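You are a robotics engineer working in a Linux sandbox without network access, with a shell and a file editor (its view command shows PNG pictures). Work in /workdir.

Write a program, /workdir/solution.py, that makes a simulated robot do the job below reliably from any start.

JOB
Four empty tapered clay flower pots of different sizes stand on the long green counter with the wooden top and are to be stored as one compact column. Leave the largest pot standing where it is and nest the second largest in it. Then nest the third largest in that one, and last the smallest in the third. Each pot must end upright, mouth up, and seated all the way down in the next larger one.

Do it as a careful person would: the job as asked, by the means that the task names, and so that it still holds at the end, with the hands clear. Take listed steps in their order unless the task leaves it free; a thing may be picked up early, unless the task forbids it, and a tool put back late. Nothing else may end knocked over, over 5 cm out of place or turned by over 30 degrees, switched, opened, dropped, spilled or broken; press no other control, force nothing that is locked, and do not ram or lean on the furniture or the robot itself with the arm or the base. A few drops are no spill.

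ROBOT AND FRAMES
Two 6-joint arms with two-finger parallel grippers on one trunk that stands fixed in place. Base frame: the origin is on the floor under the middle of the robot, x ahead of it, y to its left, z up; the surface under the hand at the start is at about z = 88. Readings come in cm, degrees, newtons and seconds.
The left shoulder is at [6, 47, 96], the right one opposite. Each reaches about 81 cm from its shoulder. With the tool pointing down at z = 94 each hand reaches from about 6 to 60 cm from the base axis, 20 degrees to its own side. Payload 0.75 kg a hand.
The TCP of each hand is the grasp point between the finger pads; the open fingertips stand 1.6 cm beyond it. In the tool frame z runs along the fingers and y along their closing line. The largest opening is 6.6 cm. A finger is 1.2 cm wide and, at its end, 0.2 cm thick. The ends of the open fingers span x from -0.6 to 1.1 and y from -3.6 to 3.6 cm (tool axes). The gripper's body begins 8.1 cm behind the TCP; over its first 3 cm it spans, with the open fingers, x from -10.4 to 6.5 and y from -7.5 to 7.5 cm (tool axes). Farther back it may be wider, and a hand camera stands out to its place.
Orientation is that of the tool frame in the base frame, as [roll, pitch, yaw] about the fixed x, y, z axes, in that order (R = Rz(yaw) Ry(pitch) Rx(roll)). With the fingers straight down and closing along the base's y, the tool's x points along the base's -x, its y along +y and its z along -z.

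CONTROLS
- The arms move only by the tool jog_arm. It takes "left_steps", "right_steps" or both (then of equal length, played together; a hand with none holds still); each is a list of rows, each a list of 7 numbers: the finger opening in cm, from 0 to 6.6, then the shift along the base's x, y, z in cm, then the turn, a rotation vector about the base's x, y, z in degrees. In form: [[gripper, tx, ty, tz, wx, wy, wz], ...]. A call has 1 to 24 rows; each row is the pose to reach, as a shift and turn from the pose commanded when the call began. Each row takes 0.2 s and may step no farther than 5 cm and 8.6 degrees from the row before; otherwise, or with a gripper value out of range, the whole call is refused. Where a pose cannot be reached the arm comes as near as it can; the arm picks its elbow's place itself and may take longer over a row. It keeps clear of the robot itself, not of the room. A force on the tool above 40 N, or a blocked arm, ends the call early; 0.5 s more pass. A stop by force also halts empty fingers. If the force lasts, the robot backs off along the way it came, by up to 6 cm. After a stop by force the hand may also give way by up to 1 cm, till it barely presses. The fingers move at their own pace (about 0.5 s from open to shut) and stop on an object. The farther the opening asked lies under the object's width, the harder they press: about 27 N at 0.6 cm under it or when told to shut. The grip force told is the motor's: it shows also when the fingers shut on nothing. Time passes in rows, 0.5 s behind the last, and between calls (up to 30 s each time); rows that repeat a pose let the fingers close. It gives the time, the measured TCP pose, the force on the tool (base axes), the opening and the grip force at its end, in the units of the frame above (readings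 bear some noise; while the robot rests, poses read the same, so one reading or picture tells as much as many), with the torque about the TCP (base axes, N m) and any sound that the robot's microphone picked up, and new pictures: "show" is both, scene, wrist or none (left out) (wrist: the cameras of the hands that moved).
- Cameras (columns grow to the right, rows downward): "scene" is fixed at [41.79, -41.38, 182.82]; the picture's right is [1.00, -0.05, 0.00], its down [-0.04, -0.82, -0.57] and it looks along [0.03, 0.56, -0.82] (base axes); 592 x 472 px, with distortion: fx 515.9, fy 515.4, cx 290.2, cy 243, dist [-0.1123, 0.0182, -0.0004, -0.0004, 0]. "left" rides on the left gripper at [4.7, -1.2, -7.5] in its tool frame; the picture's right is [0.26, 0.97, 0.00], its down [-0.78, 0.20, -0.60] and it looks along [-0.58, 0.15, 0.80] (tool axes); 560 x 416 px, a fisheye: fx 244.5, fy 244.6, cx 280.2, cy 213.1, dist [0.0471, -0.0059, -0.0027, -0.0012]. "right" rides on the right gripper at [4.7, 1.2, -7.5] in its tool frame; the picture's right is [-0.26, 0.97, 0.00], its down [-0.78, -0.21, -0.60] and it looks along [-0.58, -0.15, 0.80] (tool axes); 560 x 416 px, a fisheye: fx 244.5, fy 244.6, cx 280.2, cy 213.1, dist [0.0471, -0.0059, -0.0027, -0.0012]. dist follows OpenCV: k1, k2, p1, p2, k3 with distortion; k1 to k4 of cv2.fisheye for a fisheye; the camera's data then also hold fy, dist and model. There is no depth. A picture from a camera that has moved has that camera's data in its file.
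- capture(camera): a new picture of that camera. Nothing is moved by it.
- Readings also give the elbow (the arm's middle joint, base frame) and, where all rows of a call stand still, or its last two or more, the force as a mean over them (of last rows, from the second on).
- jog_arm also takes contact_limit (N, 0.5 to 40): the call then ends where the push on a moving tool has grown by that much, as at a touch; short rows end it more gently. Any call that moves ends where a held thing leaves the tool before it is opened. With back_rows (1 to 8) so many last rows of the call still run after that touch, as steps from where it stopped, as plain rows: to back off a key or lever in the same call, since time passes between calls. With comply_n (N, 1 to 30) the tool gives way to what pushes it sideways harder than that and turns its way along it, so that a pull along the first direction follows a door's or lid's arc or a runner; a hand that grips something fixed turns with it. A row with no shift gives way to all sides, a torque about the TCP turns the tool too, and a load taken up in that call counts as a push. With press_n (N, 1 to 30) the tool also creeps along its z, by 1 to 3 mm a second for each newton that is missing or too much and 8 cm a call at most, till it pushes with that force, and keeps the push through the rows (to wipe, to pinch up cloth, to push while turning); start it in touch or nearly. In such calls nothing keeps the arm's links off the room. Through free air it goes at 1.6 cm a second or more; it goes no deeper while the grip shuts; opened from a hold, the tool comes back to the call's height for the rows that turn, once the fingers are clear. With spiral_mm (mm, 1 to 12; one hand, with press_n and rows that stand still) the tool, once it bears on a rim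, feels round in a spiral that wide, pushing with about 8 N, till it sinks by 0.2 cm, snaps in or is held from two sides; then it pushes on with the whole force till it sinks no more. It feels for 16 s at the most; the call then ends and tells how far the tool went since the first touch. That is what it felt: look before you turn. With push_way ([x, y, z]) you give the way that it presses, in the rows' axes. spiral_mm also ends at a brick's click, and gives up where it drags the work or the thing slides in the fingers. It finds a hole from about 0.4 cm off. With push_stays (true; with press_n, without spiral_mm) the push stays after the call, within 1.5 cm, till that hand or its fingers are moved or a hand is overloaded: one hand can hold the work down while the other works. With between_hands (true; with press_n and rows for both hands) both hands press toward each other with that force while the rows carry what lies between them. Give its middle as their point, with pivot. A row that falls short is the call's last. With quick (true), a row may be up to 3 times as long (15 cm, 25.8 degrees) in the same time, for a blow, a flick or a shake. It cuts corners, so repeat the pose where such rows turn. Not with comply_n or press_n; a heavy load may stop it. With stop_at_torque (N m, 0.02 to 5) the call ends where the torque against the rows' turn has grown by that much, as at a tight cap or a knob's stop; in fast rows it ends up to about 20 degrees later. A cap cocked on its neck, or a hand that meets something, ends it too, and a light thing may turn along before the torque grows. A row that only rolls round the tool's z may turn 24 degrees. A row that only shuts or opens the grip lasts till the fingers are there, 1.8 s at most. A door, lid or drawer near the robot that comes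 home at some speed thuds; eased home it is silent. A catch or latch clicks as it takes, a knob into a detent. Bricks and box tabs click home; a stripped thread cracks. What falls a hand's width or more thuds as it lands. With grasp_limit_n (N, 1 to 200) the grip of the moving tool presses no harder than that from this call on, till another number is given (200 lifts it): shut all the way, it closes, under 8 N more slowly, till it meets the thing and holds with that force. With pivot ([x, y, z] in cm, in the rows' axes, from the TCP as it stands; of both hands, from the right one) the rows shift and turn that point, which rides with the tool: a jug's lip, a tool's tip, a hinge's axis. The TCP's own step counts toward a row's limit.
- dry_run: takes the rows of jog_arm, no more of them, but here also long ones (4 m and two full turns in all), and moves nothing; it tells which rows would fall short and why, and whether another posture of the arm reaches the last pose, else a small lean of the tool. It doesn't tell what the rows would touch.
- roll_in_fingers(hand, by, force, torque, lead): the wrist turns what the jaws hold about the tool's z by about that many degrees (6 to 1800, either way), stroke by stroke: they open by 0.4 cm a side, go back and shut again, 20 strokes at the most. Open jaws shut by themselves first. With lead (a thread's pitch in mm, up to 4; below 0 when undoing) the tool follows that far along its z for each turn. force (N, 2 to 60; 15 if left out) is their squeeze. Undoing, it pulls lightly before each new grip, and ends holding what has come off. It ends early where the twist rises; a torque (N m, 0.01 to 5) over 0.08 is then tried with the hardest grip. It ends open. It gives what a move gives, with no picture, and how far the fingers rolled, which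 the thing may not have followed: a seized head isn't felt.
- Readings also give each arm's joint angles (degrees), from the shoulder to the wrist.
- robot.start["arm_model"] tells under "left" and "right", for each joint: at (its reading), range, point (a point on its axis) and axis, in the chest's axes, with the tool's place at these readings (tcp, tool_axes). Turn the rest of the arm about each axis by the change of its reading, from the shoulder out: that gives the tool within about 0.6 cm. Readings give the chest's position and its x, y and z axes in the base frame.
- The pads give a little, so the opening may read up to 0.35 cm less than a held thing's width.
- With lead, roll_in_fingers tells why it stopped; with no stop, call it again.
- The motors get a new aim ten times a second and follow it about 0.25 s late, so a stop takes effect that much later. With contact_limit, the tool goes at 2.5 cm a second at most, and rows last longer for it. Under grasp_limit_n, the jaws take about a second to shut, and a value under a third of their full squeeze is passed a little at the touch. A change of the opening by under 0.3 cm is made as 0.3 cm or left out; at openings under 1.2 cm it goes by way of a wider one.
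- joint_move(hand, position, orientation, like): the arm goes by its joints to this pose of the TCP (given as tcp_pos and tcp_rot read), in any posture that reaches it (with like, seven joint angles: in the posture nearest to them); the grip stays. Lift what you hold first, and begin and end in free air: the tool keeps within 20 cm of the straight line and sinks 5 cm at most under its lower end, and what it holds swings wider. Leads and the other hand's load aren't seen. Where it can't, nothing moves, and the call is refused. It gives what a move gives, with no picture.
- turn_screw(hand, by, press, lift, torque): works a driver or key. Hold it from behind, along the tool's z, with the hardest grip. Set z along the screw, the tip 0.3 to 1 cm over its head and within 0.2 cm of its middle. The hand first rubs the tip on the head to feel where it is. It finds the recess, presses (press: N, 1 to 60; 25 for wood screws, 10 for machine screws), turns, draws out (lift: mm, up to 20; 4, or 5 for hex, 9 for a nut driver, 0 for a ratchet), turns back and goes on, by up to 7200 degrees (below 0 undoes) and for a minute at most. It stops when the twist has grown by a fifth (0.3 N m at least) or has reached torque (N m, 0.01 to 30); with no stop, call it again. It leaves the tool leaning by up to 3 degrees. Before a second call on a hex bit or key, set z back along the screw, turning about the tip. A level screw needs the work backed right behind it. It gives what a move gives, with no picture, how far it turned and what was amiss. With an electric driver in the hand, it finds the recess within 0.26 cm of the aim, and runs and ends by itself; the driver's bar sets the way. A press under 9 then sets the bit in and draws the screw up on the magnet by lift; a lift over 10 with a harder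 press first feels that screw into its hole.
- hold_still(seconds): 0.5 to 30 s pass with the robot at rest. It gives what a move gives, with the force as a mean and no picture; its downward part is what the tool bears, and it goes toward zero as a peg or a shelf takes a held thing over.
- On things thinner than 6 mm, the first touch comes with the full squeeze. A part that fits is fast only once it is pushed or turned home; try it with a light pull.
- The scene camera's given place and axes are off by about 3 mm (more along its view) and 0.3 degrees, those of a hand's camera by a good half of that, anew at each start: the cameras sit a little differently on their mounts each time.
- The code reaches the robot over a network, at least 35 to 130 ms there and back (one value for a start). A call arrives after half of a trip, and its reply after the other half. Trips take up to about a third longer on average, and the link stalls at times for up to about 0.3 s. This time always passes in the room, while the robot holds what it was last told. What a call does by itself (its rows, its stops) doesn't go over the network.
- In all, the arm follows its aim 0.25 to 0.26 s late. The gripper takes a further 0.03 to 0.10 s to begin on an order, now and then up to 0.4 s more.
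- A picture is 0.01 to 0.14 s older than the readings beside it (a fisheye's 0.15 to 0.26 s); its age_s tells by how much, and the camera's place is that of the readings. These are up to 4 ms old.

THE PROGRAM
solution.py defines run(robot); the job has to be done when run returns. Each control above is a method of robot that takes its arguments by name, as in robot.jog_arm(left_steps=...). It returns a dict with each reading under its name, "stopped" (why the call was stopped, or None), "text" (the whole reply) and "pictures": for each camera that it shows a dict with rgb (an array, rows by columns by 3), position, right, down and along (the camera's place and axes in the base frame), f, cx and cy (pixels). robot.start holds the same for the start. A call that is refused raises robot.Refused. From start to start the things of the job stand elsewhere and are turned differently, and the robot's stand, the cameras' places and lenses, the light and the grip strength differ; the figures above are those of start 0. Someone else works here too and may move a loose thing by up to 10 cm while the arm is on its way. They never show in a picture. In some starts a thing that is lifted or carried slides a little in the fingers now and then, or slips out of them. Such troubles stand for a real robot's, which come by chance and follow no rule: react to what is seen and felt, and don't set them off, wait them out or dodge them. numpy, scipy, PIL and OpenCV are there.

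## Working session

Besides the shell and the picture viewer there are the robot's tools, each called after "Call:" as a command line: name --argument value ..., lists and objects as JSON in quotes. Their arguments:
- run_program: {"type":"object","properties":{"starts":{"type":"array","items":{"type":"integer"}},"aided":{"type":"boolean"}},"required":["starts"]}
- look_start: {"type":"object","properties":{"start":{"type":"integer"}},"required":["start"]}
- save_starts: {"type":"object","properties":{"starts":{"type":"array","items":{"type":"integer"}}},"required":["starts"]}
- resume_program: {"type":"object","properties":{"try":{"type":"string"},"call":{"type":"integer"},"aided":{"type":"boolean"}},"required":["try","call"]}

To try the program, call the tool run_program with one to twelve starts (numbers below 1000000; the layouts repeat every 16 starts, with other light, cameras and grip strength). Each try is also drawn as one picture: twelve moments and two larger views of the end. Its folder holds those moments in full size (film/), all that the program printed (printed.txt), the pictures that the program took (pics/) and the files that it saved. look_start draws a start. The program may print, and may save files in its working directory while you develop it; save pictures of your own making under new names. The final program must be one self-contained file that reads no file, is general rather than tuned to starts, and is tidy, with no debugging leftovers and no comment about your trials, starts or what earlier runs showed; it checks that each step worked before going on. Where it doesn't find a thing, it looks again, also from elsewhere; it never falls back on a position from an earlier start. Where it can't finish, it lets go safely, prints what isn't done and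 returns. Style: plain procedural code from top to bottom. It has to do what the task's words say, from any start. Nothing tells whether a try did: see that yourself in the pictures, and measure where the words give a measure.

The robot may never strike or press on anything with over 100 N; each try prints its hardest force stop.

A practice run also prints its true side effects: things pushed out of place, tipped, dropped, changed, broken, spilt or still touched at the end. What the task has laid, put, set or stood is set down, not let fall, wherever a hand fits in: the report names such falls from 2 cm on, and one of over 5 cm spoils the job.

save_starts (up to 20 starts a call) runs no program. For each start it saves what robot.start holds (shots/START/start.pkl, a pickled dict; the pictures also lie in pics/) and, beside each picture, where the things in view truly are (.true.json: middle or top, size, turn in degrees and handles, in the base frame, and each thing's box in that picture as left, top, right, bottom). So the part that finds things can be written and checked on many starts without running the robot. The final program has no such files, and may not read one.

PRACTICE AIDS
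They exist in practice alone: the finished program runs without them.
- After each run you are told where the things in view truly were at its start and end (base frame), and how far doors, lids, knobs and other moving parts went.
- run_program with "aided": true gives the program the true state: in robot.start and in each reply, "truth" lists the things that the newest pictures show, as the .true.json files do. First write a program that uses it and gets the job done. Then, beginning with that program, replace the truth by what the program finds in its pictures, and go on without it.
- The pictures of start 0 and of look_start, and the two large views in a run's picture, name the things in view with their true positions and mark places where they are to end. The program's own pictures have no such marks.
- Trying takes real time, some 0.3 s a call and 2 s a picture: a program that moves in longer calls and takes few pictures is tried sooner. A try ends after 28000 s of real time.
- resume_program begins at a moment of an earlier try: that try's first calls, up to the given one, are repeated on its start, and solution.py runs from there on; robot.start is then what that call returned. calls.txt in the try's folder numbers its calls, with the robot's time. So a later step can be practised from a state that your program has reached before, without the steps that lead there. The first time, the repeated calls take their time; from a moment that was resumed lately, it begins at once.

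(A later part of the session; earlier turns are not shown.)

```bash
cd /workdir; cat src/c_mill.py src/d_arm.py
```

```text
# ---------------------------------------------------------------- the coffee mill and its glass

def contrast(view, colour, full, high, low, places):
    """How much a colour map is higher at some points of a thing than at others, for many places of it: at best 1.

    A place is x, y and the turn (a rotation vector) by which the camera's view is off.
    """
    mask, values = open_to(view), []
    for offsets in (high, low):
        points = offsets + level(places[:, :3])[:, None]
        pixels = project(view, points + np.cross(np.radians(places[:, None, 2:]), points - view["eye"]))
        values.append((sample(view[colour], pixels), sample(mask, pixels, 0)))
    usable = values[0][1] * values[1][1]
    return (np.tanh((values[0][0] - values[1][0]) / full) * usable).sum(1) / (0.6 * usable.sum(1) + 0.4 * len(high))


def score_mill(view, places, slack):
    """Match the edges of the mill's dark body, bright hub, wooden knob and board, and the foot of the wall."""
    def disc(x, y, radius):
        return [x, y, CRANK_HEIGHT] + radius * np.array([[0, np.cos(a), np.sin(a)] for a in np.arange(12) * np.pi / 6])

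    def board(grow):
        return np.vstack([grid([13.3], [-6.4 - grow, 6.4 + grow], np.arange(92, 114, 3.0)), grid([13.3], span(4, 2), [90.2 - grow])])

    def wall(rise):
        return grid([14.3], span(20, 4), [COUNTER + rise])

    near = 0.6 * slack
    return (contrast(view, "light", 0.7, disc(-1, 0, 3.3 + near), disc(-1, 0, 3.3 - near), places)
            + contrast(view, "light", 0.7, disc(-4.9, 0, 1 - near), disc(-4.9, 0, 1 + near), places) / 2
            + contrast(view, "tint", 0.4, disc(-7.4, -7.5, 1.4 - near), disc(-7.4, -7.5, 1.4 + near), places)
            + contrast(view, "tint", 0.4, board(-slack), board(slack), places) * 1.5
            + contrast(view, "tint", 0.4, wall(-slack), wall(slack), places)) / 5


def find_mill(view):
    """The place of the wall mill, with the turn by which the view is off, and how well it matches."""
    places = grid(np.arange(62, 90, 4.0), np.arange(-55, 5, 1.2), [0], span(6, 1.5), [0])
    scores = score_mill(view, places, 1.5)
    dice = np.random.default_rng(0)
    for slack, spread in ((1.3, 1.0), (1.1, 0.8), (0.9, 0.5), (0.7, 0.35), (0.6, 0.25), (0.5, 0.15), (0.4, 0.1), (0.4, 0.05)):
        best = places[np.argsort(-scores)[:12]]
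        steps = spread * dice.normal(size=(1800, 5)) * [3, 0.8, 2.5, 1.2, 3]
        steps[:, 1] -= np.radians(steps[:, 4]) * (best[0, 0] - view["eye"][0])
        steps[:, 1] += steps[:, 0] * (best[0, 1] - view["eye"][1]) / (best[0, 0] - view["eye"][0])
        places = np.vstack([best, np.tile(best, (150, 1)) + steps])
        scores = score_mill(view, places, slack) - 0.0005 * np.sum(places[:, 2:] ** 2, 1)
    return places[np.argmax(scores)], scores.max()


def find_glass(view, mill):
    """The place under the mill where a glass dulls the wood's colour."""
    toward = unit(level(view["eye"] - mill[:3]))
    sides = np.cross(UP, toward) * np.array([[-1], [1]] * 3)
    spokes = np.vstack([sides, unit(toward + 0.6 * sides[:2]), toward])
    rise = np.array([1, 1, 3, 3, 5, 5, 0, 0, 0])[:, None]
    middles, radii, slack = (COUNTER + rise) * UP, 2.9 + 0.11 * rise, np.where(rise > 0, 0.6, 1.2)
    places = mill + grid(span(9, 0.5), span(10, 0.5), [0], [0], [0])
    scores = contrast(view, "tint", 0.5, middles + (radii + slack) * spokes, middles + (radii - slack) * spokes, places)
    return places[np.argmax(scores)], scores.max()


# ---------------------------------------------------------------- the arms

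def joints_of(hand, position, rotation):
    """Waist, shoulder, elbow, roll, pitch and spin for one pose or many, and the wrist's distance from the shoulder."""
    wrist = position - HAND_LENGTH * rotation[..., 2] - SHOULDER[hand]
    stretch = np.linalg.norm(wrist, axis=-1)
    elbow = np.arccos(np.clip((stretch ** 2 - UPPER_ARM ** 2 - FOREARM ** 2) / (2 * UPPER_ARM * FOREARM), -1, 1))
    waist = np.arctan2(wrist[..., 1], wrist[..., 0])
    shoulder = np.arccos(wrist[..., 2] / stretch) - np.arctan2(FOREARM * np.sin(elbow), UPPER_ARM + FOREARM * np.cos(elbow))
    forearm = Rotation.from_euler("ZY", np.stack([waist, shoulder + elbow], -1))
    wrist_joints = (forearm.inv() * Rotation.from_matrix(rotation)).as_euler("ZYZ")
    return np.degrees(np.concatenate([np.stack([waist, shoulder, elbow], -1), wrist_joints], -1)), stretch


def pose_of(hand, joints):
    upper_arm = Rotation.from_euler("ZY", joints[:2], degrees=True)
    forearm = upper_arm * Rotation.from_euler("Y", joints[2], degrees=True)
    tool = (forearm * Rotation.from_euler("ZYZ", joints[3:], degrees=True)).as_matrix()
    return SHOULDER[hand] + upper_arm.apply(UPPER_ARM * UP) + forearm.apply(FOREARM * UP) + HAND_LENGTH * tool[:, 2], tool


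def read_pose(state, hand):
    reading = state["reading"]
    return (np.array(reading[hand + "_tcp_pos"], float),
            Rotation.from_euler("xyz", reading[hand + "_tcp_rot"], degrees=True).as_matrix())


def hand_pose(state, hand):
    """The read pose, corrected by the lean that the hand's camera has shown."""
    position, rotation = read_pose(state, hand)
    return position, rotation @ state["lean"][hand]


def shifted(pose, shift):
    return pose[0] + shift, pose[1]


def subdivide(poses, longest, widest):
    fine = [poses[0]]
    for start, end in zip(poses, poses[1:]):
        shift, spin = end[0] - start[0], turn_between(start[1], end[1])
        count = int(max(1, np.ceil(np.linalg.norm(shift) / longest), np.ceil(np.linalg.norm(spin) / widest)))
        fine += [(start[0] + share * shift, turn(share * spin) @ start[1]) for share in np.arange(1, count + 1) / count]
    return fine


def drive(state, hand, path, step=2.5, free=True):
    """Take a hand through some poses; tells whether nothing stopped it.

    Each joint's aim leads by the play that its friction gives it, and falls back to the middle of that play once the
    hand is there. What a short move in free air misses by tells how wide the play is.
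    """
    start = state["aim"].pop(hand, None) or read_pose(state, hand)
    poses = subdivide([start] + [(position, rotation @ state["lean"][hand].T) for position, rotation in path], step, 5.0)
    joints = [joints_of(hand, *pose)[0] for pose in poses]
    aims, lead, (low, high) = [start], np.zeros(6), state["play"][hand]
    for before, after in zip(joints, joints[1:]):
        lead = np.clip(lead + 8 * (after - before), low, high)
        aims.append(pose_of(hand, after + lead))
    middle = (low + high) / 2
    aims = subdivide(aims + [aims[-1]] * 3 + [pose_of(hand, joints[-1] + middle)], 4.8, 8.3)
    for first in range(0, len(aims) - 1, 24):
        origin = aims[first]
        rows = [[state["opening"][hand], *(position - origin[0]).tolist(), *turn_between(origin[1], rotation).tolist()]
                for position, rotation in aims[first + 1:first + 25]]
        state["reading"] = state["robot"].jog_arm(**{hand + "_steps": rows})
        if state["reading"]["stopped"] or "out of reach" in state["reading"]["text"]:
            return False
    if not free:
        state["aim"][hand] = poses[-1]
    elif np.linalg.norm(poses[-1][0] - start[0]) < 2:
        miss = joints_of(hand, *read_pose(state, hand))[0] - joints[-1]
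        low, high = low + miss * (lead > low), high + miss * (lead < high)
    state["play"][hand] = np.clip(low - middle, -2.2 * PLAY, 0), np.clip(high - middle, 0, 2.2 * PLAY)
    return True


def reach(state, hand, path, within=0.3, step=2.5):
    """Drive along a path and correct what the readings show of the rest; tells whether the hand is there."""
    goal = path[-1]
    for _ in range(3):
        if not drive(state, hand, path, step):
            return False
        (position, rotation), path = hand_pose(state, hand), [goal]
        miss = np.linalg.norm(goal[0] - position)
        if miss < within and np.linalg.norm(turn_between(rotation, goal[1])) < 2:
            break
    return miss < within + 0.5


def set_fingers(state, hand, opening, force=FIRMLY):
    """Open or shut the fingers; gives the opening that they come to."""
    state["opening"][hand] = opening
    rows = [[opening, 0, 0, 0, 0, 0, 0]] * (8 if force == LIGHTLY else 3)
    state["reading"] = state["robot"].jog_arm(**{hand + "_steps": rows}, grasp_limit_n=force)
    return state["reading"][hand + "_opening"]


def hand_view(state, hand):
    shot = state["robot"].capture(camera=hand)["pictures"][hand]
    return make_view(shot, hand_pose(state, hand), read_pose(state, hand), state["reading"][hand + "_opening"])


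def scene_view(state):
    return make_view(state["robot"].capture(camera="scene")["pictures"]["scene"])


def tilted(heading, tilt, axis=UP):
    """The tool's rotation that points down the axis, tilted toward the heading, with the fingers closing across both."""
    along = heading * np.sin(np.radians(tilt)) - axis * np.cos(np.radians(tilt))
    closing = np.cross(axis, heading)
    return np.stack([np.cross(closing, along), closing, along], -1)
```

```bash
cd /workdir; cat src/e_plan.py
```

```text
# ---------------------------------------------------------------- planning

def obstacles(state, leave_out=()):
    """What stands about, as upright cylinders: x, y, radius, bottom, top."""
    rows = list(state["fixtures"])
    for size, pot in state["pots"].items():
        if size in leave_out:
            continue
        for depth, radius in ((0, 0.5),) if is_upright(pot) else ((0.25, 0.55), (0.65, 0.42)):
            rows.append([*(pot["mouth"] - depth * size * pot["axis"])[:2], radius * size, 0, ring(pot, 1, 0)[:, 2].max()])
    return np.array(rows).reshape(-1, 5)


def clearance(positions, rotations, cylinders, held=None):
    """The least distance of the hand, and of the pot in it, from the cylinders, for many poses."""
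    spheres = HAND
    if held is not None:
        spheres = np.vstack([HAND] + [[*(held["mouth"] - depth * held["size"] * held["axis"]), radius * held["size"]]
                                      for depth, radius in ((0.15, 0.52), (0.55, 0.42))])
    middles = (positions[..., None, :] + spheres[:, :3] @ np.swapaxes(rotations, -1, -2))[..., None, :]
    aside = np.linalg.norm(middles[..., :2] - cylinders[:, :2], axis=-1) - cylinders[:, 2]
    above = np.maximum(middles[..., 2] - cylinders[:, 4], cylinders[:, 3] - middles[..., 2])
    distance = np.hypot(np.maximum(aside, 0), np.maximum(above, 0)) + np.minimum(np.maximum(aside, above), 0)
    return (distance - spheres[:, 3:]).min((-1, -2), initial=99)


def strain(hand, positions, rotations):
    """A cost for poses that stretch the arm out or bring a joint near its end."""
    joints, stretch = joints_of(hand, positions.reshape(-1, 3), rotations.reshape(-1, 3, 3))
    beyond = np.maximum(np.maximum(JOINT_RANGE[:, 0] - joints, joints - JOINT_RANGE[:, 1]), 0).sum(1)
    cost = 100 * np.maximum(stretch - FULL_STRETCH, 0) + 0.5 * np.maximum(stretch - 54.5, 0) ** 2 + 10 * beyond
    return (cost + (joints[:, 3] / 50) ** 2).reshape(positions.shape[:-1])


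def crowding(distance):
    return 1.5 * np.maximum(3.5 - distance, 0) ** 2 + 40 * np.maximum(0.7 - distance, 0)


def grazing(positions, rotations, held=None):
    return 40 * np.maximum(1.2 - clearance(positions, rotations, COUNTER_TOP, held), 0)


def by_collar(size, tilt, side):
    """A pot in the tool's frame when the fingers are on its collar at one side."""
    heading = np.eye(3)[0]
    rotation = tilted(heading, tilt)
    tip = side * (size - WALL) / 2 * rotation[:, 1] + PINCH_DEPTH[size] * (np.tan(np.radians(tilt)) / 2 * heading - UP)
    return in_tool(make_pot(size, np.zeros(3)), (tip - rotation @ FINGERTIP, rotation))


def by_foot(size, tilt):
    """A pot in the tool's frame when its foot is between the fingers."""
    rotation = tilted(np.eye(3)[0], tilt)
    tip = 0.4 * rotation[:, 2] - (HEIGHT * size - (0.9 if size > 8 else 1.8)) * UP
    return in_tool(make_pot(size, np.zeros(3)), (tip - rotation @ FINGERTIP, rotation))


def holding(held, pot, heading):
    """The pose that puts a held pot where the given one is, with the pads along the heading; for one heading or many."""
    own = unit(np.cross([0, 1, 0], held["axis"]))
    heading = unit(heading - pot["axis"] * (heading @ pot["axis"])[..., None])
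    frame = np.stack([heading, np.cross(pot["axis"], heading), pot["axis"] + 0 * heading], -1)
    rotation = frame @ np.stack([own, np.cross(held["axis"], own), held["axis"]])
    return pot["mouth"] - rotation @ held["mouth"], rotation


def withdrawn(pose, back=0, lift=0, out=0, tilt=0):
    """One pose or many, drawn back against the tool's tilt, lifted, drawn out along the fingers, and tilted further."""
    heading = unit(level(pose[1][..., 2]))
    return pose[0] + lift * UP - back * heading - out * pose[1][..., 2], turn(tilt * np.cross(heading, UP)) @ pose[1]


def approach(pot):
    return FROM_ABOVE if is_upright(pot) else ALONG_FINGERS


def awkwardness(hand, poses, stations, cylinders):
    """For each of many poses a cost of taking the hand there through the stations."""
    stops = [withdrawn(poses, **station) for station in stations]
    positions, rotations = (np.array([stop[k] for stop in stops]) for k in (0, 1))
    return (strain(hand, positions, rotations).max(0) + crowding(clearance(positions, rotations, cylinders).min(0))
            + grazing(positions, rotations).max(0))


def best_heading(hand, held, pot, stations, cylinders, flat=None, before=None):
    """The cost and the heading at which a hand best holds a pot at its place and at the stations on the way there.

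    With the direction of a flat, and for a pot that lies on one, only headings along its flats count.
    With the hand's pose before, turning from there counts too.
    """
    if not is_upright(pot):
        flat = unit(np.cross(pot["axis"], UP))
    first, step = (np.eye(3)[0], 6) if flat is None else (flat, FLAT_TO_FLAT)
    headings = turn(np.outer(range(0, 360, step), pot["axis"])) @ first
    poses = holding(held, pot, headings)
    costs = awkwardness(hand, poses, stations, cylinders)
    if before is not None:
        spins = turn_between(before[1], poses[1])
        midway = (before[0] + poses[0]) / 2, turn(spins / 2) @ before[1]
        costs += (np.linalg.norm(spins, axis=1) / 45) ** 2 + np.clip(strain(hand, *midway) - 100, 0, 30)
    return costs.min(), headings[np.argmin(costs)]


def in_column(state, size):
    """A pot in the middle of the column, as deep as the fingers can take it."""
    rim = state["rims"][SIZES[SIZES.index(size) - 1]] + PINCH_DEPTH[size]
    return make_pot(size, state["pots"][LARGEST]["mouth"] + rim * UP)


def entry(state, size):
    """The stations of a pot that goes into the column: foot first over the rim, through the mouth, and near its seat."""
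    top = 2.4 + HEIGHT * size + (state["pots"][LARGEST]["mouth"] - in_column(state, size)["mouth"])[2]
    return {"back": 1.1, "lift": top, "tilt": 11}, {"back": 0.5, "lift": top - 4.2, "tilt": 5}, {"lift": 1.3}


def finger_room(state, pose):
    """How far a hand must rise from a pose for its loosened fingers to clear the rims of the column."""
    fingers = np.vstack([finger_points(side, LOOSE, np.arange(FINGERTIP[2], -5, -0.15)) for side in (-1, 1)]).reshape(-1, 3)
    points = pose[0] + fingers @ pose[1].T - state["pots"][LARGEST]["mouth"]
    radii = np.linalg.norm(level(points), axis=1)
    return max(np.max(rim - points[np.abs(radii - (size - WALL) / 2) < WALL / 2, 2], initial=0) for size, rim in state["rims"].items())


def grips(pot, goal):
    """The grips that may take a pot to a goal, each as its tilt, the pot in the tool's frame and the opening before it."""
    if not is_upright(goal):
        return [(tilt, by_foot(pot["size"], tilt), WIDE) for tilt in range(90, 151, 5)]
    tilts = range(21, 72, 3) if is_upright(pot) else [*range(-66, -11, 6), *range(12, 67, 6)]
    return [(tilt, by_collar(pot["size"], tilt, side), READY) for tilt in tilts for side in (-1, 1)]


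def best_move(state, pot, goal, nesting=False):
    """The hand, grip and headings that best take a pot to a goal, with their cost."""
    size, moves = pot["size"], [{"cost": np.inf}]
    around_pot, around_goal = obstacles(state, [size]), obstacles(state, [size, LARGEST] if nesting else [size])
    stations, flat = (entry(state, size), state["flat"]) if nesting else (({"lift": 4.5}, {}), None)
    for hand in HANDS:
        if max(gap(pot["mouth"], SHOULDER[hand]), gap(goal["mouth"], SHOULDER[hand])) > 79:
            continue
        for tilt, held, opening in grips(pot, goal):
            pick_cost, pick_heading = best_heading(hand, held, pot, approach(pot), around_pot)
            put_cost, put_heading = best_heading(hand, held, goal, stations, around_goal, flat, holding(held, pot, pick_heading))
            tilt_cost = 0.35 * tilt + 1.5 * max(tilt - 48, 0) if nesting else 0.15 * abs(tilt)
            moves.append({"cost": pick_cost + put_cost + tilt_cost, "hand": hand, "held": held, "opening": opening,
                          "pick_heading": pick_heading, "put_heading": put_heading, "goal": goal, "nesting": nesting})
    return min(moves, key=lambda move: move["cost"])


def plan_pinch(state):
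    """The hand, grip and heading that best take the largest pot by its collar."""
    pot, cylinders, moves = state["pots"][LARGEST], obstacles(state, [LARGEST]), []
    for hand in HANDS:
        for tilt, held, opening in grips(pot, pot):
            cost, heading = best_heading(hand, held, pot, FROM_ABOVE, cylinders)
            moves.append({"cost": cost + 0.35 * tilt, "hand": hand, "held": held, "opening": opening, "pick_heading": heading})
    return min(moves, key=lambda move: move["cost"])


def free_places(state, pot, farthest):
    """Three places for a pot with room round them and within easy reach, each with a cost for the lack of room."""
    places = grid(np.arange(32, farthest, 2.0), np.arange(-24, 17, 2.0), [COUNTER])
    cylinders = obstacles(state, [pot["size"]])
    room = (np.linalg.norm(places[:, None, :2] - cylinders[:, :2], axis=-1) - cylinders[:, 2]).min(1) - pot["size"] / 2
    placer = min(HANDS, key=lambda hand: gap(state["pots"][LARGEST]["mouth"], SHOULDER[hand]))
    far = [np.maximum(np.linalg.norm(level(places - SHOULDER[hand]), axis=1) - (62 if hand == placer else 68), 0) for hand in HANDS]
    merit = np.minimum(room, 8) - sum(far) - 0.1 * np.linalg.norm(level(places - pot["mouth"]), axis=1)
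    return [(places[index], crowding(room[index] - 1)) for index in peaks(merit, places, 6.0, 3)]


def plan_move(state, size):
    """The next move of a pot: into the column, to a free place from which that goes better, or if it lies, nearer by."""
    pot, goal = state["pots"][size], in_column(state, size)
    move = best_move(state, pot, goal, True) if is_upright(pot) else {"cost": np.inf}
    if move["cost"] < 26:
        return move
    options = [(move["cost"], move)]
    for place, cramped in free_places(state, pot, 57) + ([] if is_upright(pot) else free_places(state, pot, 41)):
        stop = resting(size, place)
        move = best_move(state, pot, stop)
        options.append((move["cost"] + best_move(state, stop, goal, True)["cost"] + 3 + cramped, move))
    if not is_upright(pot) and min(move["cost"] for _, move in options) > 45:
        for place, cramped in free_places(state, pot, 45):
            for aside in (-70, 0, 70):
                stop = resting(size, place, turn(aside * UP) @ pot["axis"])
                move = best_move(state, pot, stop)
                options.append((move["cost"] + best_move(state, stop, resting(size, place))["cost"] + 15 + cramped, move))
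    move = min(options, key=lambda option: option[0])[1]
    return move if move["cost"] < 90 else None


def travel(state, hand, goal, held=None):
    """Take a hand to a pose by a way that keeps clear of things, and low if it carries a pot; tells whether it is there."""
    start, cylinders = hand_pose(state, hand), obstacles(state)
    spin, lowest = turn_between(start[1], goal[1]), min(start[0][2], goal[0][2])
    dice, best = np.random.default_rng(0), start[0] + np.outer([1 / 3, 2 / 3], goal[0] - start[0])
    shares = np.arange(1, 9)[:, None] / 8
    for spread in (9, 5, 2):
        vias = best + spread * dice.normal(size=(150, 2, 3)) * dice.random((150, 1, 1))
        vias[0] = best
        if spread == 9:
            vias[1:7] = [[start[0] + lift * UP, level(goal[0]) + (start[0][2] + lift) * UP] for lift in range(2, 14, 2)]
            vias[7:50, :, 2] = lowest
        vias[..., 2] = np.maximum(vias[..., 2], lowest)
        corners = np.concatenate([np.tile(start[0], (150, 1, 1)), vias, np.tile(goal[0], (150, 1, 1))], 1)
        positions = (corners[:, :-1, None] + shares * np.diff(corners, axis=1)[:, :, None]).reshape(150, -1, 3)
        steps = np.repeat(np.linalg.norm(np.diff(corners, axis=1), axis=-1) + 0.01, 8, 1) / 8
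        progress = np.cumsum(steps, 1) / steps.sum(1, keepdims=True)
        rotations = turn(progress.reshape(-1, 1) * spin).reshape(150, -1, 3, 3) @ start[1]
        distance = clearance(positions, rotations, cylinders, held)
        height = 0 if held is None else 3 * np.tanh((positions[..., 2] - lowest) / 6)
        costs = 1 + height + crowding(distance) + grazing(positions, rotations, held) + 0.3 * strain(hand, positions, rotations)
        index = np.argmin((costs * steps).sum(1))
        best = vias[index]
    if distance[index].min() < min(clearance(*start, cylinders, held) - 0.3, 0):
        return False
    return reach(state, hand, [(positions[index, k], rotations[index, k]) for k in (7, 15, 23)], 0.8, 3.0 if held is None else 2.0)
```

```bash
cd /workdir; cat src/f_steps.py
```

```text
# ---------------------------------------------------------------- looking

def park(state, hand):
    """Take a hand out of the way, if it is not there yet."""
    if gap(read_pose(state, hand)[0], PARKING[hand]) > 5:
        travel(state, hand, (PARKING[hand], tilted(np.eye(3)[0], 15)))


def look_from(state, hand, position, heading, tilt):
    """A picture of the hand's camera from a pose, with the other hand parked and the fingers wide apart."""
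    park(state, HANDS[hand == "left"])
    set_fingers(state, hand, WIDE)
    travel(state, hand, (np.array(position, float), tilted(unit(np.array(heading, float)), tilt)))
    return hand_view(state, hand)


def survey_fixtures(state):
    """Find the wall mill and its glass, near which a pot may stand."""
    position, best = [46, -25, 116], 0.33
    for _ in range(3):
        view = look_from(state, "right", position, [1, 0, 0], 65)
        mill, score = find_mill(view)
        if score > best:
            glass, glass_score = find_glass(view, mill)
            beneath = [*glass[:2], 4, 0, 97] if glass_score > 0.3 else [*mill[:2], 7, 0, 97]
            best, state["fixtures"] = score, np.vstack([MILL + [*mill[:2], 0, 0, 0], beneath])
        if best > 0.5:
            return
        position = [np.clip(mill[0] - 29, 40, 50), np.clip(mill[1] - 3, -45, -12), 116]


def note_pots(state, view):
    """Note the pots on the counter that a picture shows; those that have stayed at their places keep their measures."""
    known = state["pots"]
    found = find_pots(view, [size for size in SIZES if size == LARGEST or size not in state["rims"]], known)
    state["pots"] = {size: known[size] if size in known and np.linalg.norm(known[size]["mouth"] - pot["mouth"]) < 3 else pot
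                     for size, pot in found.items()}


def search(state, sizes):
    """Look for pots with the scene camera, then with the arms out of its way, then with the hands' cameras."""
    stations = [("scene",), ("parked",), ("right", [30, -25, 118], [1, 0.4, 0], 10), ("left", [30, 15, 118], [1, -0.5, 0], 10),
                ("right", [42, -28, 114], [1, 0, 0], 20), ("right", [24, -10, 118], [1, 1, 0], 0),
                ("left", [48, 8, 116], [1, -0.8, 0], 35), ("right", [48, -12, 116], [1, 0.8, 0], 35)]
    for station in stations:
        if all(size in state["pots"] for size in sizes):
            break
        if station[0] == "parked":
            for hand in HANDS:
                park(state, hand)
        note_pots(state, look_from(state, *station) if station[0] in HANDS else scene_view(state))
    return all(size in state["pots"] for size in sizes)


def sight(state, hand, view, size, doubt, in_front=()):
    """Measure a pot on the counter in a hand's picture; tells whether it is there.

    An upright pot also shows by how much the hand leans from its readings.
    """
    pot = state["pots"][size]
    lean = 3 + doubt if is_upright(pot) else 6 + 3 * doubt
    fit = refit(view, pot, (doubt, min(doubt, 1.5)), lean, open_to(view, in_front))
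    if fit["match"] < 0.55 or fit["support"] < 18 or angle(fit["axis"], pot["axis"]) > lean + 1.5 * doubt:
        return False
    if not is_upright(pot):
        state["pots"][size] = make_pot(size, fit["mouth"], fit["axis"])
        return True
    trust = np.clip(fit["support"] / 100, 0, 0.8)
    position, rotation = read_pose(state, hand)
    correction = align(fit["axis"], trust * UP + (1 - trust) * fit["axis"])
    state["lean"][hand] = rotation.T @ correction @ rotation @ state["lean"][hand]
    mouth = position + correction @ (fit["mouth"] - position)
    if in_front and doubt < 2:
        mouth[2] = (mouth[2] + 2 * pot["mouth"][2]) / 3
    state["pots"][size] = make_pot(size, mouth)
    return True


def follow(state, hand, view):
    """Measure how the pot sits in the fingers now; tells whether they still hold it."""
    if state["reading"][hand + "_opening"] < EMPTY:
        let_go(state, hand)
        return False
    pose = hand_pose(state, hand)
    expected = carried(state["held"], pose)
    mask = open_against(view, expected, state["pots"][LARGEST])
    over_column = gap(expected["mouth"], state["pots"][LARGEST]["mouth"]) < 4
    if over_column and fit_pot(view, expected, expected, (0.01, 0.01, 0.1), mask, (4,))["match"] > 0.45:
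        return True
    for doubt, lean in ((0.4, 3),) if over_column else ((0.5, 6), (1.5, 16), (3.0, 35)):
        fit = refit(view, expected, (doubt, doubt), lean, mask)
        if fit["match"] > (0.75 if over_column else 0.6):
            state["held"] = in_tool(fit, pose)
            break
    return True


def look_into_column(state, hand, size):
    """How far a pot's rim lies above the next larger one in the column; None if it is not seen there."""
    set_fingers(state, hand, READY)
    for back in (0, 3, -2):
        mouth = state["pots"][LARGEST]["mouth"]
        heading = unit(level(mouth - SHOULDER[hand]))
        rotations = np.array([tilted(turn(aside * UP) @ heading, tilt) for tilt in range(15, 61, 5) for aside in span(30, 15)])
        positions = mouth - rotations @ [3, 0, 9 + back]
        best = np.argmin(awkwardness(hand, (positions, rotations), [{}], obstacles(state, [LARGEST])) + 10 * rotations[:, 2, 2])
        travel(state, hand, (positions[best], rotations[best]))
        view = hand_view(state, hand)
        mask = open_to(view)
        outline = refit(view, state["pots"][LARGEST], (2.0, 1.0), 4, mask)
        column = fit_pot(view, outline, outline, (0.5, 0.5, 0.7), mask, (3, 2, 2, 2), True)
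        rise, score = find_rim(view, mask, column, state["rims"], size)
        sight(state, hand, view, LARGEST, 2.0)
        if outline["match"] > 0.55 and score > 0.43:
            return rise
    return None


# ---------------------------------------------------------------- the steps

def close_in(state, hand, size, pose_at):
    """Bring the open fingers to a pot, with a look before each move; tells whether they are there.

    A pot that is not where it was thought to be is noted at its true place, or else forgotten.
    """
    planned = state["pots"][size]
    first, *stations = approach(planned)
    if not travel(state, hand, withdrawn(pose_at(), **first)):
        return False
    for station, doubt in zip(stations, (3.5, 1.4)):
        view = hand_view(state, hand)
        if not sight(state, hand, view, size, doubt):
            del state["pots"][size]
            note_pots(state, view)
            return False
        if gap(state["pots"][size]["mouth"], planned["mouth"]) > 3.5 or angle(state["pots"][size]["axis"], planned["axis"]) > 15:
            return False
        reach(state, hand, [withdrawn(pose_at(), **station)], step=1.2)
    return True


def adjust(state, hand, size, pose_at, doubt):
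    """Look and correct until the hand is at its pose on a pot; tells whether it is."""
    for tries_left in range(3, -1, -1):
        if not sight(state, hand, hand_view(state, hand), size, doubt):
            return False
        (position, rotation), goal, doubt = hand_pose(state, hand), pose_at(), 0.7
        miss = goal[0] - position
        deep = abs(miss @ state["pots"][size]["axis"])
        if not tries_left or deep < 0.15 and np.linalg.norm(miss) < 0.35 and angle(rotation[:, 1], goal[1][:, 1]) < 4:
            break
        reach(state, hand, [goal], 0.15, 1.0)
    return np.linalg.norm(miss) < 0.7


def back_off(state, hand, upright=True):
    """Draw the fingers up from an upright pot, or along themselves out of a lying one."""
    stations = ({"lift": 2}, {"back": 0.5, "lift": 4.5, "tilt": 4}) if upright else ({"out": 4.5}, {"out": 5, "lift": 3})
    reach(state, hand, [withdrawn(hand_pose(state, hand), **station) for station in stations], 1.0, 1.0)


def pinch(state, move, on_flat, force):
    """Shut the fingers on a pot, if asked on a flat of its collar; tells whether they hold it.

    A pinch near a flat turns the pot square to the pads. On a corner it does not, so the hand then moves round the pot.
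    """
    hand, held, heading = move["hand"], move["held"], move["pick_heading"]
    size, upright, state["origin"] = held["size"], is_upright(state["pots"][held["size"]]), None
    park(state, HANDS[hand == "left"])
    set_fingers(state, hand, move["opening"])

    def pose_at(aside=0):
        return holding(held, state["pots"][size], turn(np.multiply.outer(aside, UP)) @ heading)

    if close_in(state, hand, size, pose_at):
        asides = span(24, 2)
        costs = awkwardness(hand, pose_at(asides), [{}], obstacles(state, [size]))
        aside, doubt, misfit = 0, 0.7, 0
        for tries_left in range(6 if on_flat else 0, -1, -1):
            if not adjust(state, hand, size, lambda: pose_at(aside), doubt):
                break
            state["origin"] = state["origin"] or state["pots"][size]
            width = set_fingers(state, hand, SHUT, force)
            if EMPTY < width < (FLAT if tries_left else 1.4 if move["opening"] == READY else WIDE):
                return True
            set_fingers(state, hand, move["opening"])
            if width > EMPTY:
                apart = np.abs((asides - aside + FLAT_TO_FLAT / 2) % FLAT_TO_FLAT - FLAT_TO_FLAT / 2)
                misfit = 0.4 * misfit + (apart - min((width - 0.4) / 0.018, 19)) ** 2
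                aside, doubt = asides[np.argmin(misfit + costs)], 1.4
        del state["pots"][size]
    back_off(state, hand, upright)
    return False


def let_go(state, hand):
    """Loosen the fingers and draw them up from the pot."""
    set_fingers(state, hand, float(np.clip(state["reading"][hand + "_opening"] + 0.9, LOOSE, WIDE)))
    state["held"] = None
    back_off(state, hand)


def feel_flat(state):
    """Feel which way the flats of the largest pot run, and leave it at its place."""
    for _ in range(3):
        if not search(state, [LARGEST]):
            return
        move = plan_pinch(state)
        if pinch(state, move, True, LIGHTLY):
            hand = move["hand"]
            set_fingers(state, hand, SHUT)
            if sight(state, hand, hand_view(state, hand), LARGEST, 1.4) and gap(state["origin"]["mouth"], state["pots"][LARGEST]["mouth"]) > 0.8:
                back = level(state["origin"]["mouth"] - state["pots"][LARGEST]["mouth"])
                drive(state, hand, [shifted(hand_pose(state, hand), back)], 0.4, free=False)
                sight(state, hand, hand_view(state, hand), LARGEST, 1.4)
            state["flat"] = unit(np.cross(hand_pose(state, hand)[1][:, 1], UP))
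            let_go(state, hand)
            return


def pick(state, move):
    """Take a pot and lift it; tells whether the hand holds it."""
    hand = move["hand"]
    if not pinch(state, move, move["nesting"], FIRMLY):
        return False
    state["held"] = in_tool(state["pots"].pop(move["held"]["size"]), hand_pose(state, hand))
    reach(state, hand, [shifted(hand_pose(state, hand), CARRY_HEIGHT * UP)], 0.8, 0.8)
    return follow(state, hand, hand_view(state, hand))


def carry(state, hand, goal):
    """Take the held pot to a pose, going on once more after a stop; tells whether it got there."""
    for _ in range(2):
        arrived = travel(state, hand, goal, state["held"])
        if arrived or state["reading"][hand + "_opening"] < EMPTY:
            break
    return arrived


def set_down(state, hand, goal, heading):
    """Put the held pot on the counter at the goal, or where the hand is if it does not get there."""
    arrived = carry(state, hand, shifted(holding(state["held"], goal, heading), CARRY_HEIGHT * UP))
    if not follow(state, hand, hand_view(state, hand)):
        return
    if not arrived:
        pot = carried(state["held"], hand_pose(state, hand))
        goal, heading = resting(pot["size"], middle_of(pot), pot["axis"]), np.cross(hand_pose(state, hand)[1][:, 1], pot["axis"])
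    pose = holding(state["held"], goal, heading)
    reach(state, hand, [shifted(pose, 0.8 * UP)], 0.4, 1.0)
    drive(state, hand, [shifted(pose, -0.5 * UP)], 0.4, free=False)
    state["pots"][goal["size"]] = resting(goal["size"], middle_of(carried(state["held"], hand_pose(state, hand))), goal["axis"])
    let_go(state, hand)


def lower_into_column(state, move):
    """Carry the held pot to the column, lower it as far as the fingers go and let it go; tells whether it got over the column."""
    hand, size, heading = move["hand"], state["held"]["size"], move["put_heading"]
    stations = entry(state, size)

    def seat():
        return holding(state["held"], in_column(state, size), heading)

    def check(doubt):
        view = hand_view(state, hand)
        return follow(state, hand, view) and sight(state, hand, view, LARGEST, doubt, [carried(state["held"], hand_pose(state, hand))])

    aside = np.sign(state["held"]["mouth"][1]) * unit(level(seat()[1][:, 1]))
    arrived = carry(state, hand, shifted(withdrawn(seat(), back=9, lift=stations[0]["lift"], tilt=5), (3 + size / 2) * aside))
    if not check(3.5) or not arrived:
        return False
    reach(state, hand, [withdrawn(seat(), **stations[0])], 0.4, 1.2)
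    for before, station in zip(stations, stations[1:]):
        check(1.4)
        if state["held"] is None:
            return True
        reach(state, hand, [withdrawn(seat(), **before), withdrawn(seat(), **station)], 0.3, 1.0)
    check(0.8)
    if state["held"]:
        drive(state, hand, [shifted(seat(), finger_room(state, seat()) * UP)], 0.4, free=False)
        let_go(state, hand)
    return True


def settle(state, hand, size):
    """Check that a pot lies in the column, and how deep; tells whether it is in the column."""
    outer = state["rims"][SIZES[SIZES.index(size) - 1]]
    rise = look_into_column(state, hand, size)
    if rise is None:
        return False
    seated = rise < (SEATED[size] + CAUGHT[size]) / 2
    if not seated:
        print(f"Not done: the pot of {size:.0f} cm is in the column, but not all the way down.")
    state["rims"][size] = outer + (SEATED if seated else CAUGHT)[size]
    return True


def nest(state, size):
    """Bring one pot into the column, trying anew after whatever goes wrong; tells whether it is there."""
    for _ in range(12):
        if not search(state, [LARGEST, size]):
            return False
        move = plan_move(state, size)
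        if move is None:
            return False
        if not pick(state, move):
            continue
        if not move["nesting"]:
            set_down(state, move["hand"], move["goal"], move["put_heading"])
            continue
        if lower_into_column(state, move) and settle(state, move["hand"], size):
            return True
        if state["held"]:
            set_down(state, move["hand"], resting(size, state["origin"]["mouth"]), move["pick_heading"])
            del state["pots"][LARGEST]
    return False


def run(robot):
    state = {"robot": robot, "reading": robot.start, "pots": {}, "rims": {LARGEST: 0.0}, "flat": None, "held": None,
             "fixtures": np.zeros((0, 5)), "aim": {}, "play": {hand: (-PLAY, PLAY) for hand in HANDS},
             "lean": {hand: np.eye(3) for hand in HANDS}, "opening": {hand: WIDE for hand in HANDS}}
    search(state, SIZES)
    survey_fixtures(state)
    feel_flat(state)
    for index, size in enumerate(SIZES[1:], 1):
        if not nest(state, size):
            print("Not done: the pots of", ", ".join(f"{rest:.0f} cm" for rest in SIZES[index:]), "are not nested.")
            break
    for hand in HANDS:
        park(state, hand)
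```

```bash
cd /workdir; ls runs | tail -5; cat dev/x_debug.py; cat dev/seg.sh; cat dev/tr.sh; cat dev/sm.py; bash dev/seg.sh 027_start13 186 206 220
```

```text
025_start6
025_start8
025_start9
026_start8
027_start13
import pickle as _pickle, sys as _sys, traceback as _tb, time as _time
_LOG=[]; _ST={}; _TXT=[]
def _p(*a): _TXT.append(' '.join(str(x) for x in a))
def _f(v,n=1): return '['+' '.join(f'{x:.{n}f}' for x in v)+']'
def _where():
    f=_sys._getframe(2); o=[]
    while f and len(o)<3:
        if not f.f_code.co_name.startswith('_') : o.append(f.f_code.co_name)
        f=f.f_back
    return '<'.join(o)
def _truth(T):
    o=''
    for t in sorted([t for t in T or [] if t['name']=='clay pot' and 'centre' in t],key=lambda t:-t['size'][0]): o+=f" {t['size'][0]:.0f}:{_f(t['centre'])}t{t.get('tilt')}y{t['yaw']:.0f}"
    return o
def _rel(D):
    P={round(t['size'][0]):t for t in _ST['robot'].truth or [] if t['name']=='clay pot' and 'centre' in t}
    if 11 not in P or D not in P: return ''
    d=np.array(P[D]['centre'])-P[11]['centre']+(.45*D-4.95)*UP
    return f" true {_f(d)} col {_f(P[11]['centre'][:2])}y{P[11]['yaw']:.0f} t{P[D]['tilt']} dyaw {(P[D]['yaw']-P[11]['yaw']+22.5)%45-22.5:.0f}"
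class _Robot:
    def __init__(s,r): s.r=r; s.start=r.start; s.Refused=r.Refused; s.n=0; s.truth=None
    def __getattr__(s,name):
        def call(**k):
            o=getattr(s.r,name)(**k); s.n+=1; s.truth=o.get('truth') or s.truth
            if name!='capture':
                h='left' if 'left_steps' in k else 'right'
                _LOG.append(('call',s.n,name,k,{a:b for a,b in o.items() if a not in('pictures','truth')}))
                if o['stopped'] or 'out of reach' in o['text']: _p(f'#{s.n} STOP',o['stopped'],'|',o['text'][o['text'].find('chest axes'):].split('\n',1)[-1][:160].replace('\n',' '),_where())
            return o
        return call
_mv=make_view
def make_view(shot,*a):
    v=_mv(shot,*a); v['id']=len(_LOG); r=_ST['robot']
    _LOG.append(('view',r.n,{k:x for k,x in shot.items()},a,r.truth,_where())); _p(f"#{r.n} view {v['id']} {_where()}",f'tcp {_f(a[0][0])} open {a[2]}' if a else '',_truth(r.truth)); return v
_rf=refit
def refit(view,pot,doubt,lean,mask,rim_only=False):
    t=_time.time(); f=_rf(view,pot,doubt,lean,mask)
    _LOG.append(('fit',view['id'],pot,doubt,lean,np.packbits(mask>0),rim_only,f,_where()))
    _p(f"     fit {pot['size']:.0f} {_where()} at {_f(f['mouth'],2)} d {_f(f['mouth']-pot['mouth'],2)} ax {_f(np.degrees(f['axis'][:2]))} m {f['match']:.2f} n {f['support']:.0f} {_time.time()-t:.1f}s"); return f
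def _wrap(name,show):
    g=globals()[name]
    def _w(*a,**k):
        o=g(*a,**k); m=show(o,*a,**k)
        if m: _p(f"#{_ST['robot'].n} {name}:",m)
        return o
    globals()[name]=_w
_wrap('plan_move',lambda m,s,D:'none' if m is None else f"{D} {m['hand']} t{angle(UP,-m['held']['axis']):.0f}{'-' if m['held']['axis'][0]>0 else ''} s{-np.sign(m['held']['mouth'][1]):.0f} o{m['opening']} c{m['cost']:.0f} h{_az(m['pick_heading'])}>{_az(m['put_heading'])} nest {m['nesting']} goal {_f(m['goal']['mouth'])}")
_wrap('find_mill',lambda o,v:f'{_f(o[0])} {o[1]:.2f}')
_wrap('find_glass',lambda o,v,m:f'{_f(o[0][:2])} {o[1]:.2f}')
_wrap('find_pots',lambda o,*a:' '.join(f"{D:.0f}{'' if is_upright(p) else 'L'+_az(p['axis'])}:{_f(middle_of(p)[:2])}{p['score']:.2f}" for D,p in o.items()) or 'none')
_fr=finger_room
_wrap('finger_room',lambda o,s,p:f'{o:.2f}')
_wrap('look_into_column',lambda o,s,h,D:f'{D} '+('none' if o is None else f'{o:.2f}')+_rel(D))
_wrap('find_rim',lambda o,*a:_f(o,2))
_az=lambda w:f'{np.degrees(np.arctan2(w[1],w[0])):.0f}'
_wrap('plan_pinch',lambda m,s:f"{m['hand']} c{m['cost']:.0f} t{angle(UP,-m['held']['axis']):.0f} h{_az(m['pick_heading'])}")
_dr=drive
def drive(s,h,path,step=2.5,free=True):
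    p0=hand_pose(s,h)[0]; o=_dr(s,h,path,step,free); m=hand_pose(s,h)[0]-path[-1][0]
    _LOG.append(('drive',_ST['robot'].n,h,path[-1][0]-p0,m,s['play'][h],free,_where()))
    if not free: _p(f"#{_ST['robot'].n} touch: miss {_f(m)} F {_f(s['reading'][h+'_contact_force'],0)} {_where()}")
    return o
_wrap('adjust',lambda o,*a:'' if o else 'False')
_wrap('follow',lambda o,*a:'' if o else 'False')
_wrap('sight',lambda o,*a:'' if o else 'False')
_wrap('reach',lambda o,s,h,path,*a,**k:'' if o else f"failed miss {_f(hand_pose(s,h)[0]-path[-1][0])} {_where()}")
_wrap('travel',lambda o,*a:'' if o else 'failed')
_wrap('set_fingers',lambda o,s,h,w,f=200:f"{w} f{f} -> {s['reading'][h+'_opening']} lean {_f(turn_between(np.eye(3),s['lean'][h]))} az {_az(np.cross(hand_pose(s,h)[1][:,1],UP))}" if w<2 else '')
for _n in ('pinch','pick','close_in','settle','nest'): _wrap(_n,lambda o,*a:str(o))
_run=run
def run(robot):
    _ST['robot']=_Robot(robot)
    try: _run(_ST['robot'])
    except Exception: print(_tb.format_exc()[-600:]); _p(_tb.format_exc())
    finally:
        T=robot.capture(camera='scene').get('truth'); _p('END',_truth(T))
        for e in _LOG:
            if e[0]=='view': e[2]['rgb']=cv2.imencode('.png',e[2]['rgb'])[1]
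        _pickle.dump(_LOG,open('log.pkl','wb')); open('trace.txt','w').write('\n'.join(_TXT)+'\n')
#!/bin/bash
# seg.sh RUN from to
awk -v a=$2 -v b=$3 '/^#/{n=substr($1,2)+0} n>=a&&n<=b' /workdir/runs/$1/trace.txt | sed -E 's/hand_view<//; s/<lower_into_column|<nest|<run|<settle|<squeeze_home//g' | cut -c1-${4:-150}
#!/bin/bash
for r in "$@"; do echo "== $r"; grep -v ' view ' /workdir/runs/$r/trace.txt | grep -E "STOP|failed|False|none|plan_move|look_into_column:|plan_pinch|touch:|Error|set_fingers: 0" | sed -E 's/set_fingers: 0.0 f[0-9]+ -> ([0-9.]+) .* az /w\1@/; s/<lower_into_column|<nest|<run//g' | cut -c1-150 | awk '/ w[0-9.]+@/{printf "%s ",$2; n=1; next} {if(n)print ""; n=0; print}'; done
import pickle,sys,glob,re,numpy as np
for f in sorted(sum([glob.glob(f'/workdir/runs/{a}*/log.pkl') for a in sys.argv[1:]],[]),key=lambda f:(f.split('/')[-2][:3],int(f.split('start')[1].split('/')[0]))):
    L=pickle.load(open(f,'rb')); r=f.split('/')[-2]; T=open(f.replace('log.pkl','trace.txt')).read(); P={}; P0={}; jumps=[]
    for e in L:
        if e[0]=='view' and e[4]:
            for t in e[4]:
                if t['name']=='clay pot' and 'centre' in t: D=round(t['size'][0]); P[D]=t; P0.setdefault(D,t)
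    z=' '.join(f"{D}:{P[D]['centre'][2]:.1f}"+('' if np.hypot(*(np.array(P[D]['centre'])-P[11]['centre'])[:2])<1 else '(out t%s)'%P[D]['tilt']) for D in(9,7,6) if D in P) if 11 in P else ''
    mv=f"{np.hypot(*(np.array(P[11]['centre'])-P0[11]['centre'])[:2]):.1f}cm {(P[11]['yaw']-P0[11]['yaw']+180)%360-180:.0f}deg" if 11 in P else ''
    c=lambda s:len(re.findall(s,T))
    ev={k:c(v) for k,v in dict(slip=r'STOP[^|]*left the tool',force=r'STOP[^|]*force on the tool passed',reach='out of reach',sightF='sight: False',followF='follow: False',travelF='travel: failed',pinchF='pinch: False',none=r'column: \S+ none',err='Traceback').items() if c(v)}
    print(r,f"L{int(r.split('start')[1])%16}",z,'col',mv,'pinches',c(r'set_fingers: 0.0'),'moves',c('plan_move'),ev or '',open(f.replace('log.pkl','printed.txt')).read().strip()[:80].replace('\n',' '))
#188 view 342 close_in<pinch tcp [51.4 -23.1 101.4] open 2.98  11:[48.7 -14.2 92.9]t0y21 9:[48.7 -14.2 92.9]t0y21 7:[48.6 -14.2 92.6]t0y-159 6:[55.9 -22.2 90.4]t78y-95
     fit 6 sight<close_in<pinch at [53.61 -20.99 90.66] d [-0.95 0.88 -0.33] ax [-47.0 30.1] m 0.86 n 55 0.0s
#192 view 350 close_in<pinch tcp [51.2 -22.8 96.1] open 2.98  11:[48.6 -14.2 92.9]t0y21 9:[48.6 -14.2 92.9]t0y21 7:[48.6 -14.2 92.6]t0y-159 6:[55.9 -22.2 90.4]t78y-95
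     fit 6 sight<close_in<pinch at [53.61 -20.96 90.69] d [0.00 0.04 0.03] ax [-47.1 30.5] m 0.81 n 73 0.1s
#194 STOP stopped in row 4 (right hand): the force on the tool passed its limit at 42 N (the readings are from after the stop); the commanded pose is now the measured one | stops so far: 1, the hardest at 42 N stopped in
#194 reach: failed miss [0.6 0.5 3.5] close_in<pinch<pick
#194 close_in: True
#195 view 356 adjust<pinch tcp [52.5 -22.6 95.0] open 2.98  11:[48.7 -14.0 92.9]t0y23 9:[48.7 -14.0 92.9]t0y23 7:[48.7 -14.0 92.6]t0y-157 6:[56.1 -22.0 90.4]t77y-87
     fit 6 sight<adjust<pinch at [53.89 -20.67 90.79] d [0.28 0.28 0.10] ax [-46.0 32.6] m 0.83 n 47 0.1s
#197 STOP stopped in row 4 (right hand): the force on the tool passed its limit at 40 N (the readings are from after the stop); the commanded pose is now the measured one | stops so far: 2, the hardest at 42 N stopped in
#197 reach: failed miss [0.5 0.1 3.3] adjust<pinch<pick
#198 view 362 adjust<pinch tcp [52.6 -22.7 94.9] open 2.95  11:[48.7 -14.0 92.9]t0y23 9:[48.7 -14.0 92.9]t0y23 7:[48.7 -14.0 92.6]t0y-157 6:[56.4 -22.0 90.4]t78y-94
     fit 6 sight<adjust<pinch at [54.23 -20.67 90.65] d [0.34 0.00 -0.13] ax [-46.4 32.3] m 0.80 n 46 0.1s
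#200 STOP stopped in row 4 (right hand): the force on the tool passed its limit at 40 N (the readings are from after the stop); the commanded pose is now the measured one | stops so far: 3, the hardest at 42 N stopped in
#200 reach: failed miss [0.5 0.2 3.4] adjust<pinch<pick
#201 view 368 adjust<pinch tcp [52.9 -22.6 94.8] open 2.95  11:[48.7 -14.0 92.9]t0y23 9:[48.7 -14.0 92.9]t0y23 7:[48.7 -14.0 92.6]t0y-157 6:[56.7 -21.9 90.4]t78y-93
     fit 6 sight<adjust<pinch at [54.54 -20.59 90.67] d [0.30 0.08 0.02] ax [-47.3 31.2] m 0.81 n 45 0.1s
#203 STOP stopped in row 4 (right hand): the force on the tool passed its limit at 40 N (the readings are from after the stop); the commanded pose is now the measured one | stops so far: 4, the hardest at 42 N stopped in
#203 reach: failed miss [0.5 0.3 3.5] adjust<pinch<pick
#204 view 374 adjust<pinch tcp [53.2 -22.4 94.9] open 2.98  11:[48.7 -14.0 92.9]t0y24 9:[48.7 -14.0 92.9]t0y24 7:[48.7 -14.0 92.6]t0y-156 6:[56.9 -21.8 90.4]t77y-88
     fit 6 sight<adjust<pinch at [54.77 -20.48 90.74] d [0.23 0.11 0.06] ax [-46.4 31.1] m 0.81 n 48 0.1s
#204 adjust: False
#205 pinch: False
#205 pick: False
#206 view 378 scene_view<search   11:[48.7 -14.0 92.9]t0y24 9:[48.7 -14.0 92.9]t0y24 7:[48.7 -14.0 92.6]t0y-156 6:[56.8 -21.9 90.4]t78y-95
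#206 find_pots: 11:[49.1 -14.7]1.09 6L151:[56.6 -22.0]0.73
#206 plan_move: 6.0 right t66 s-1 o3.0 c39 h73>96 nest False goal [32.0 -14.0 93.4]
```

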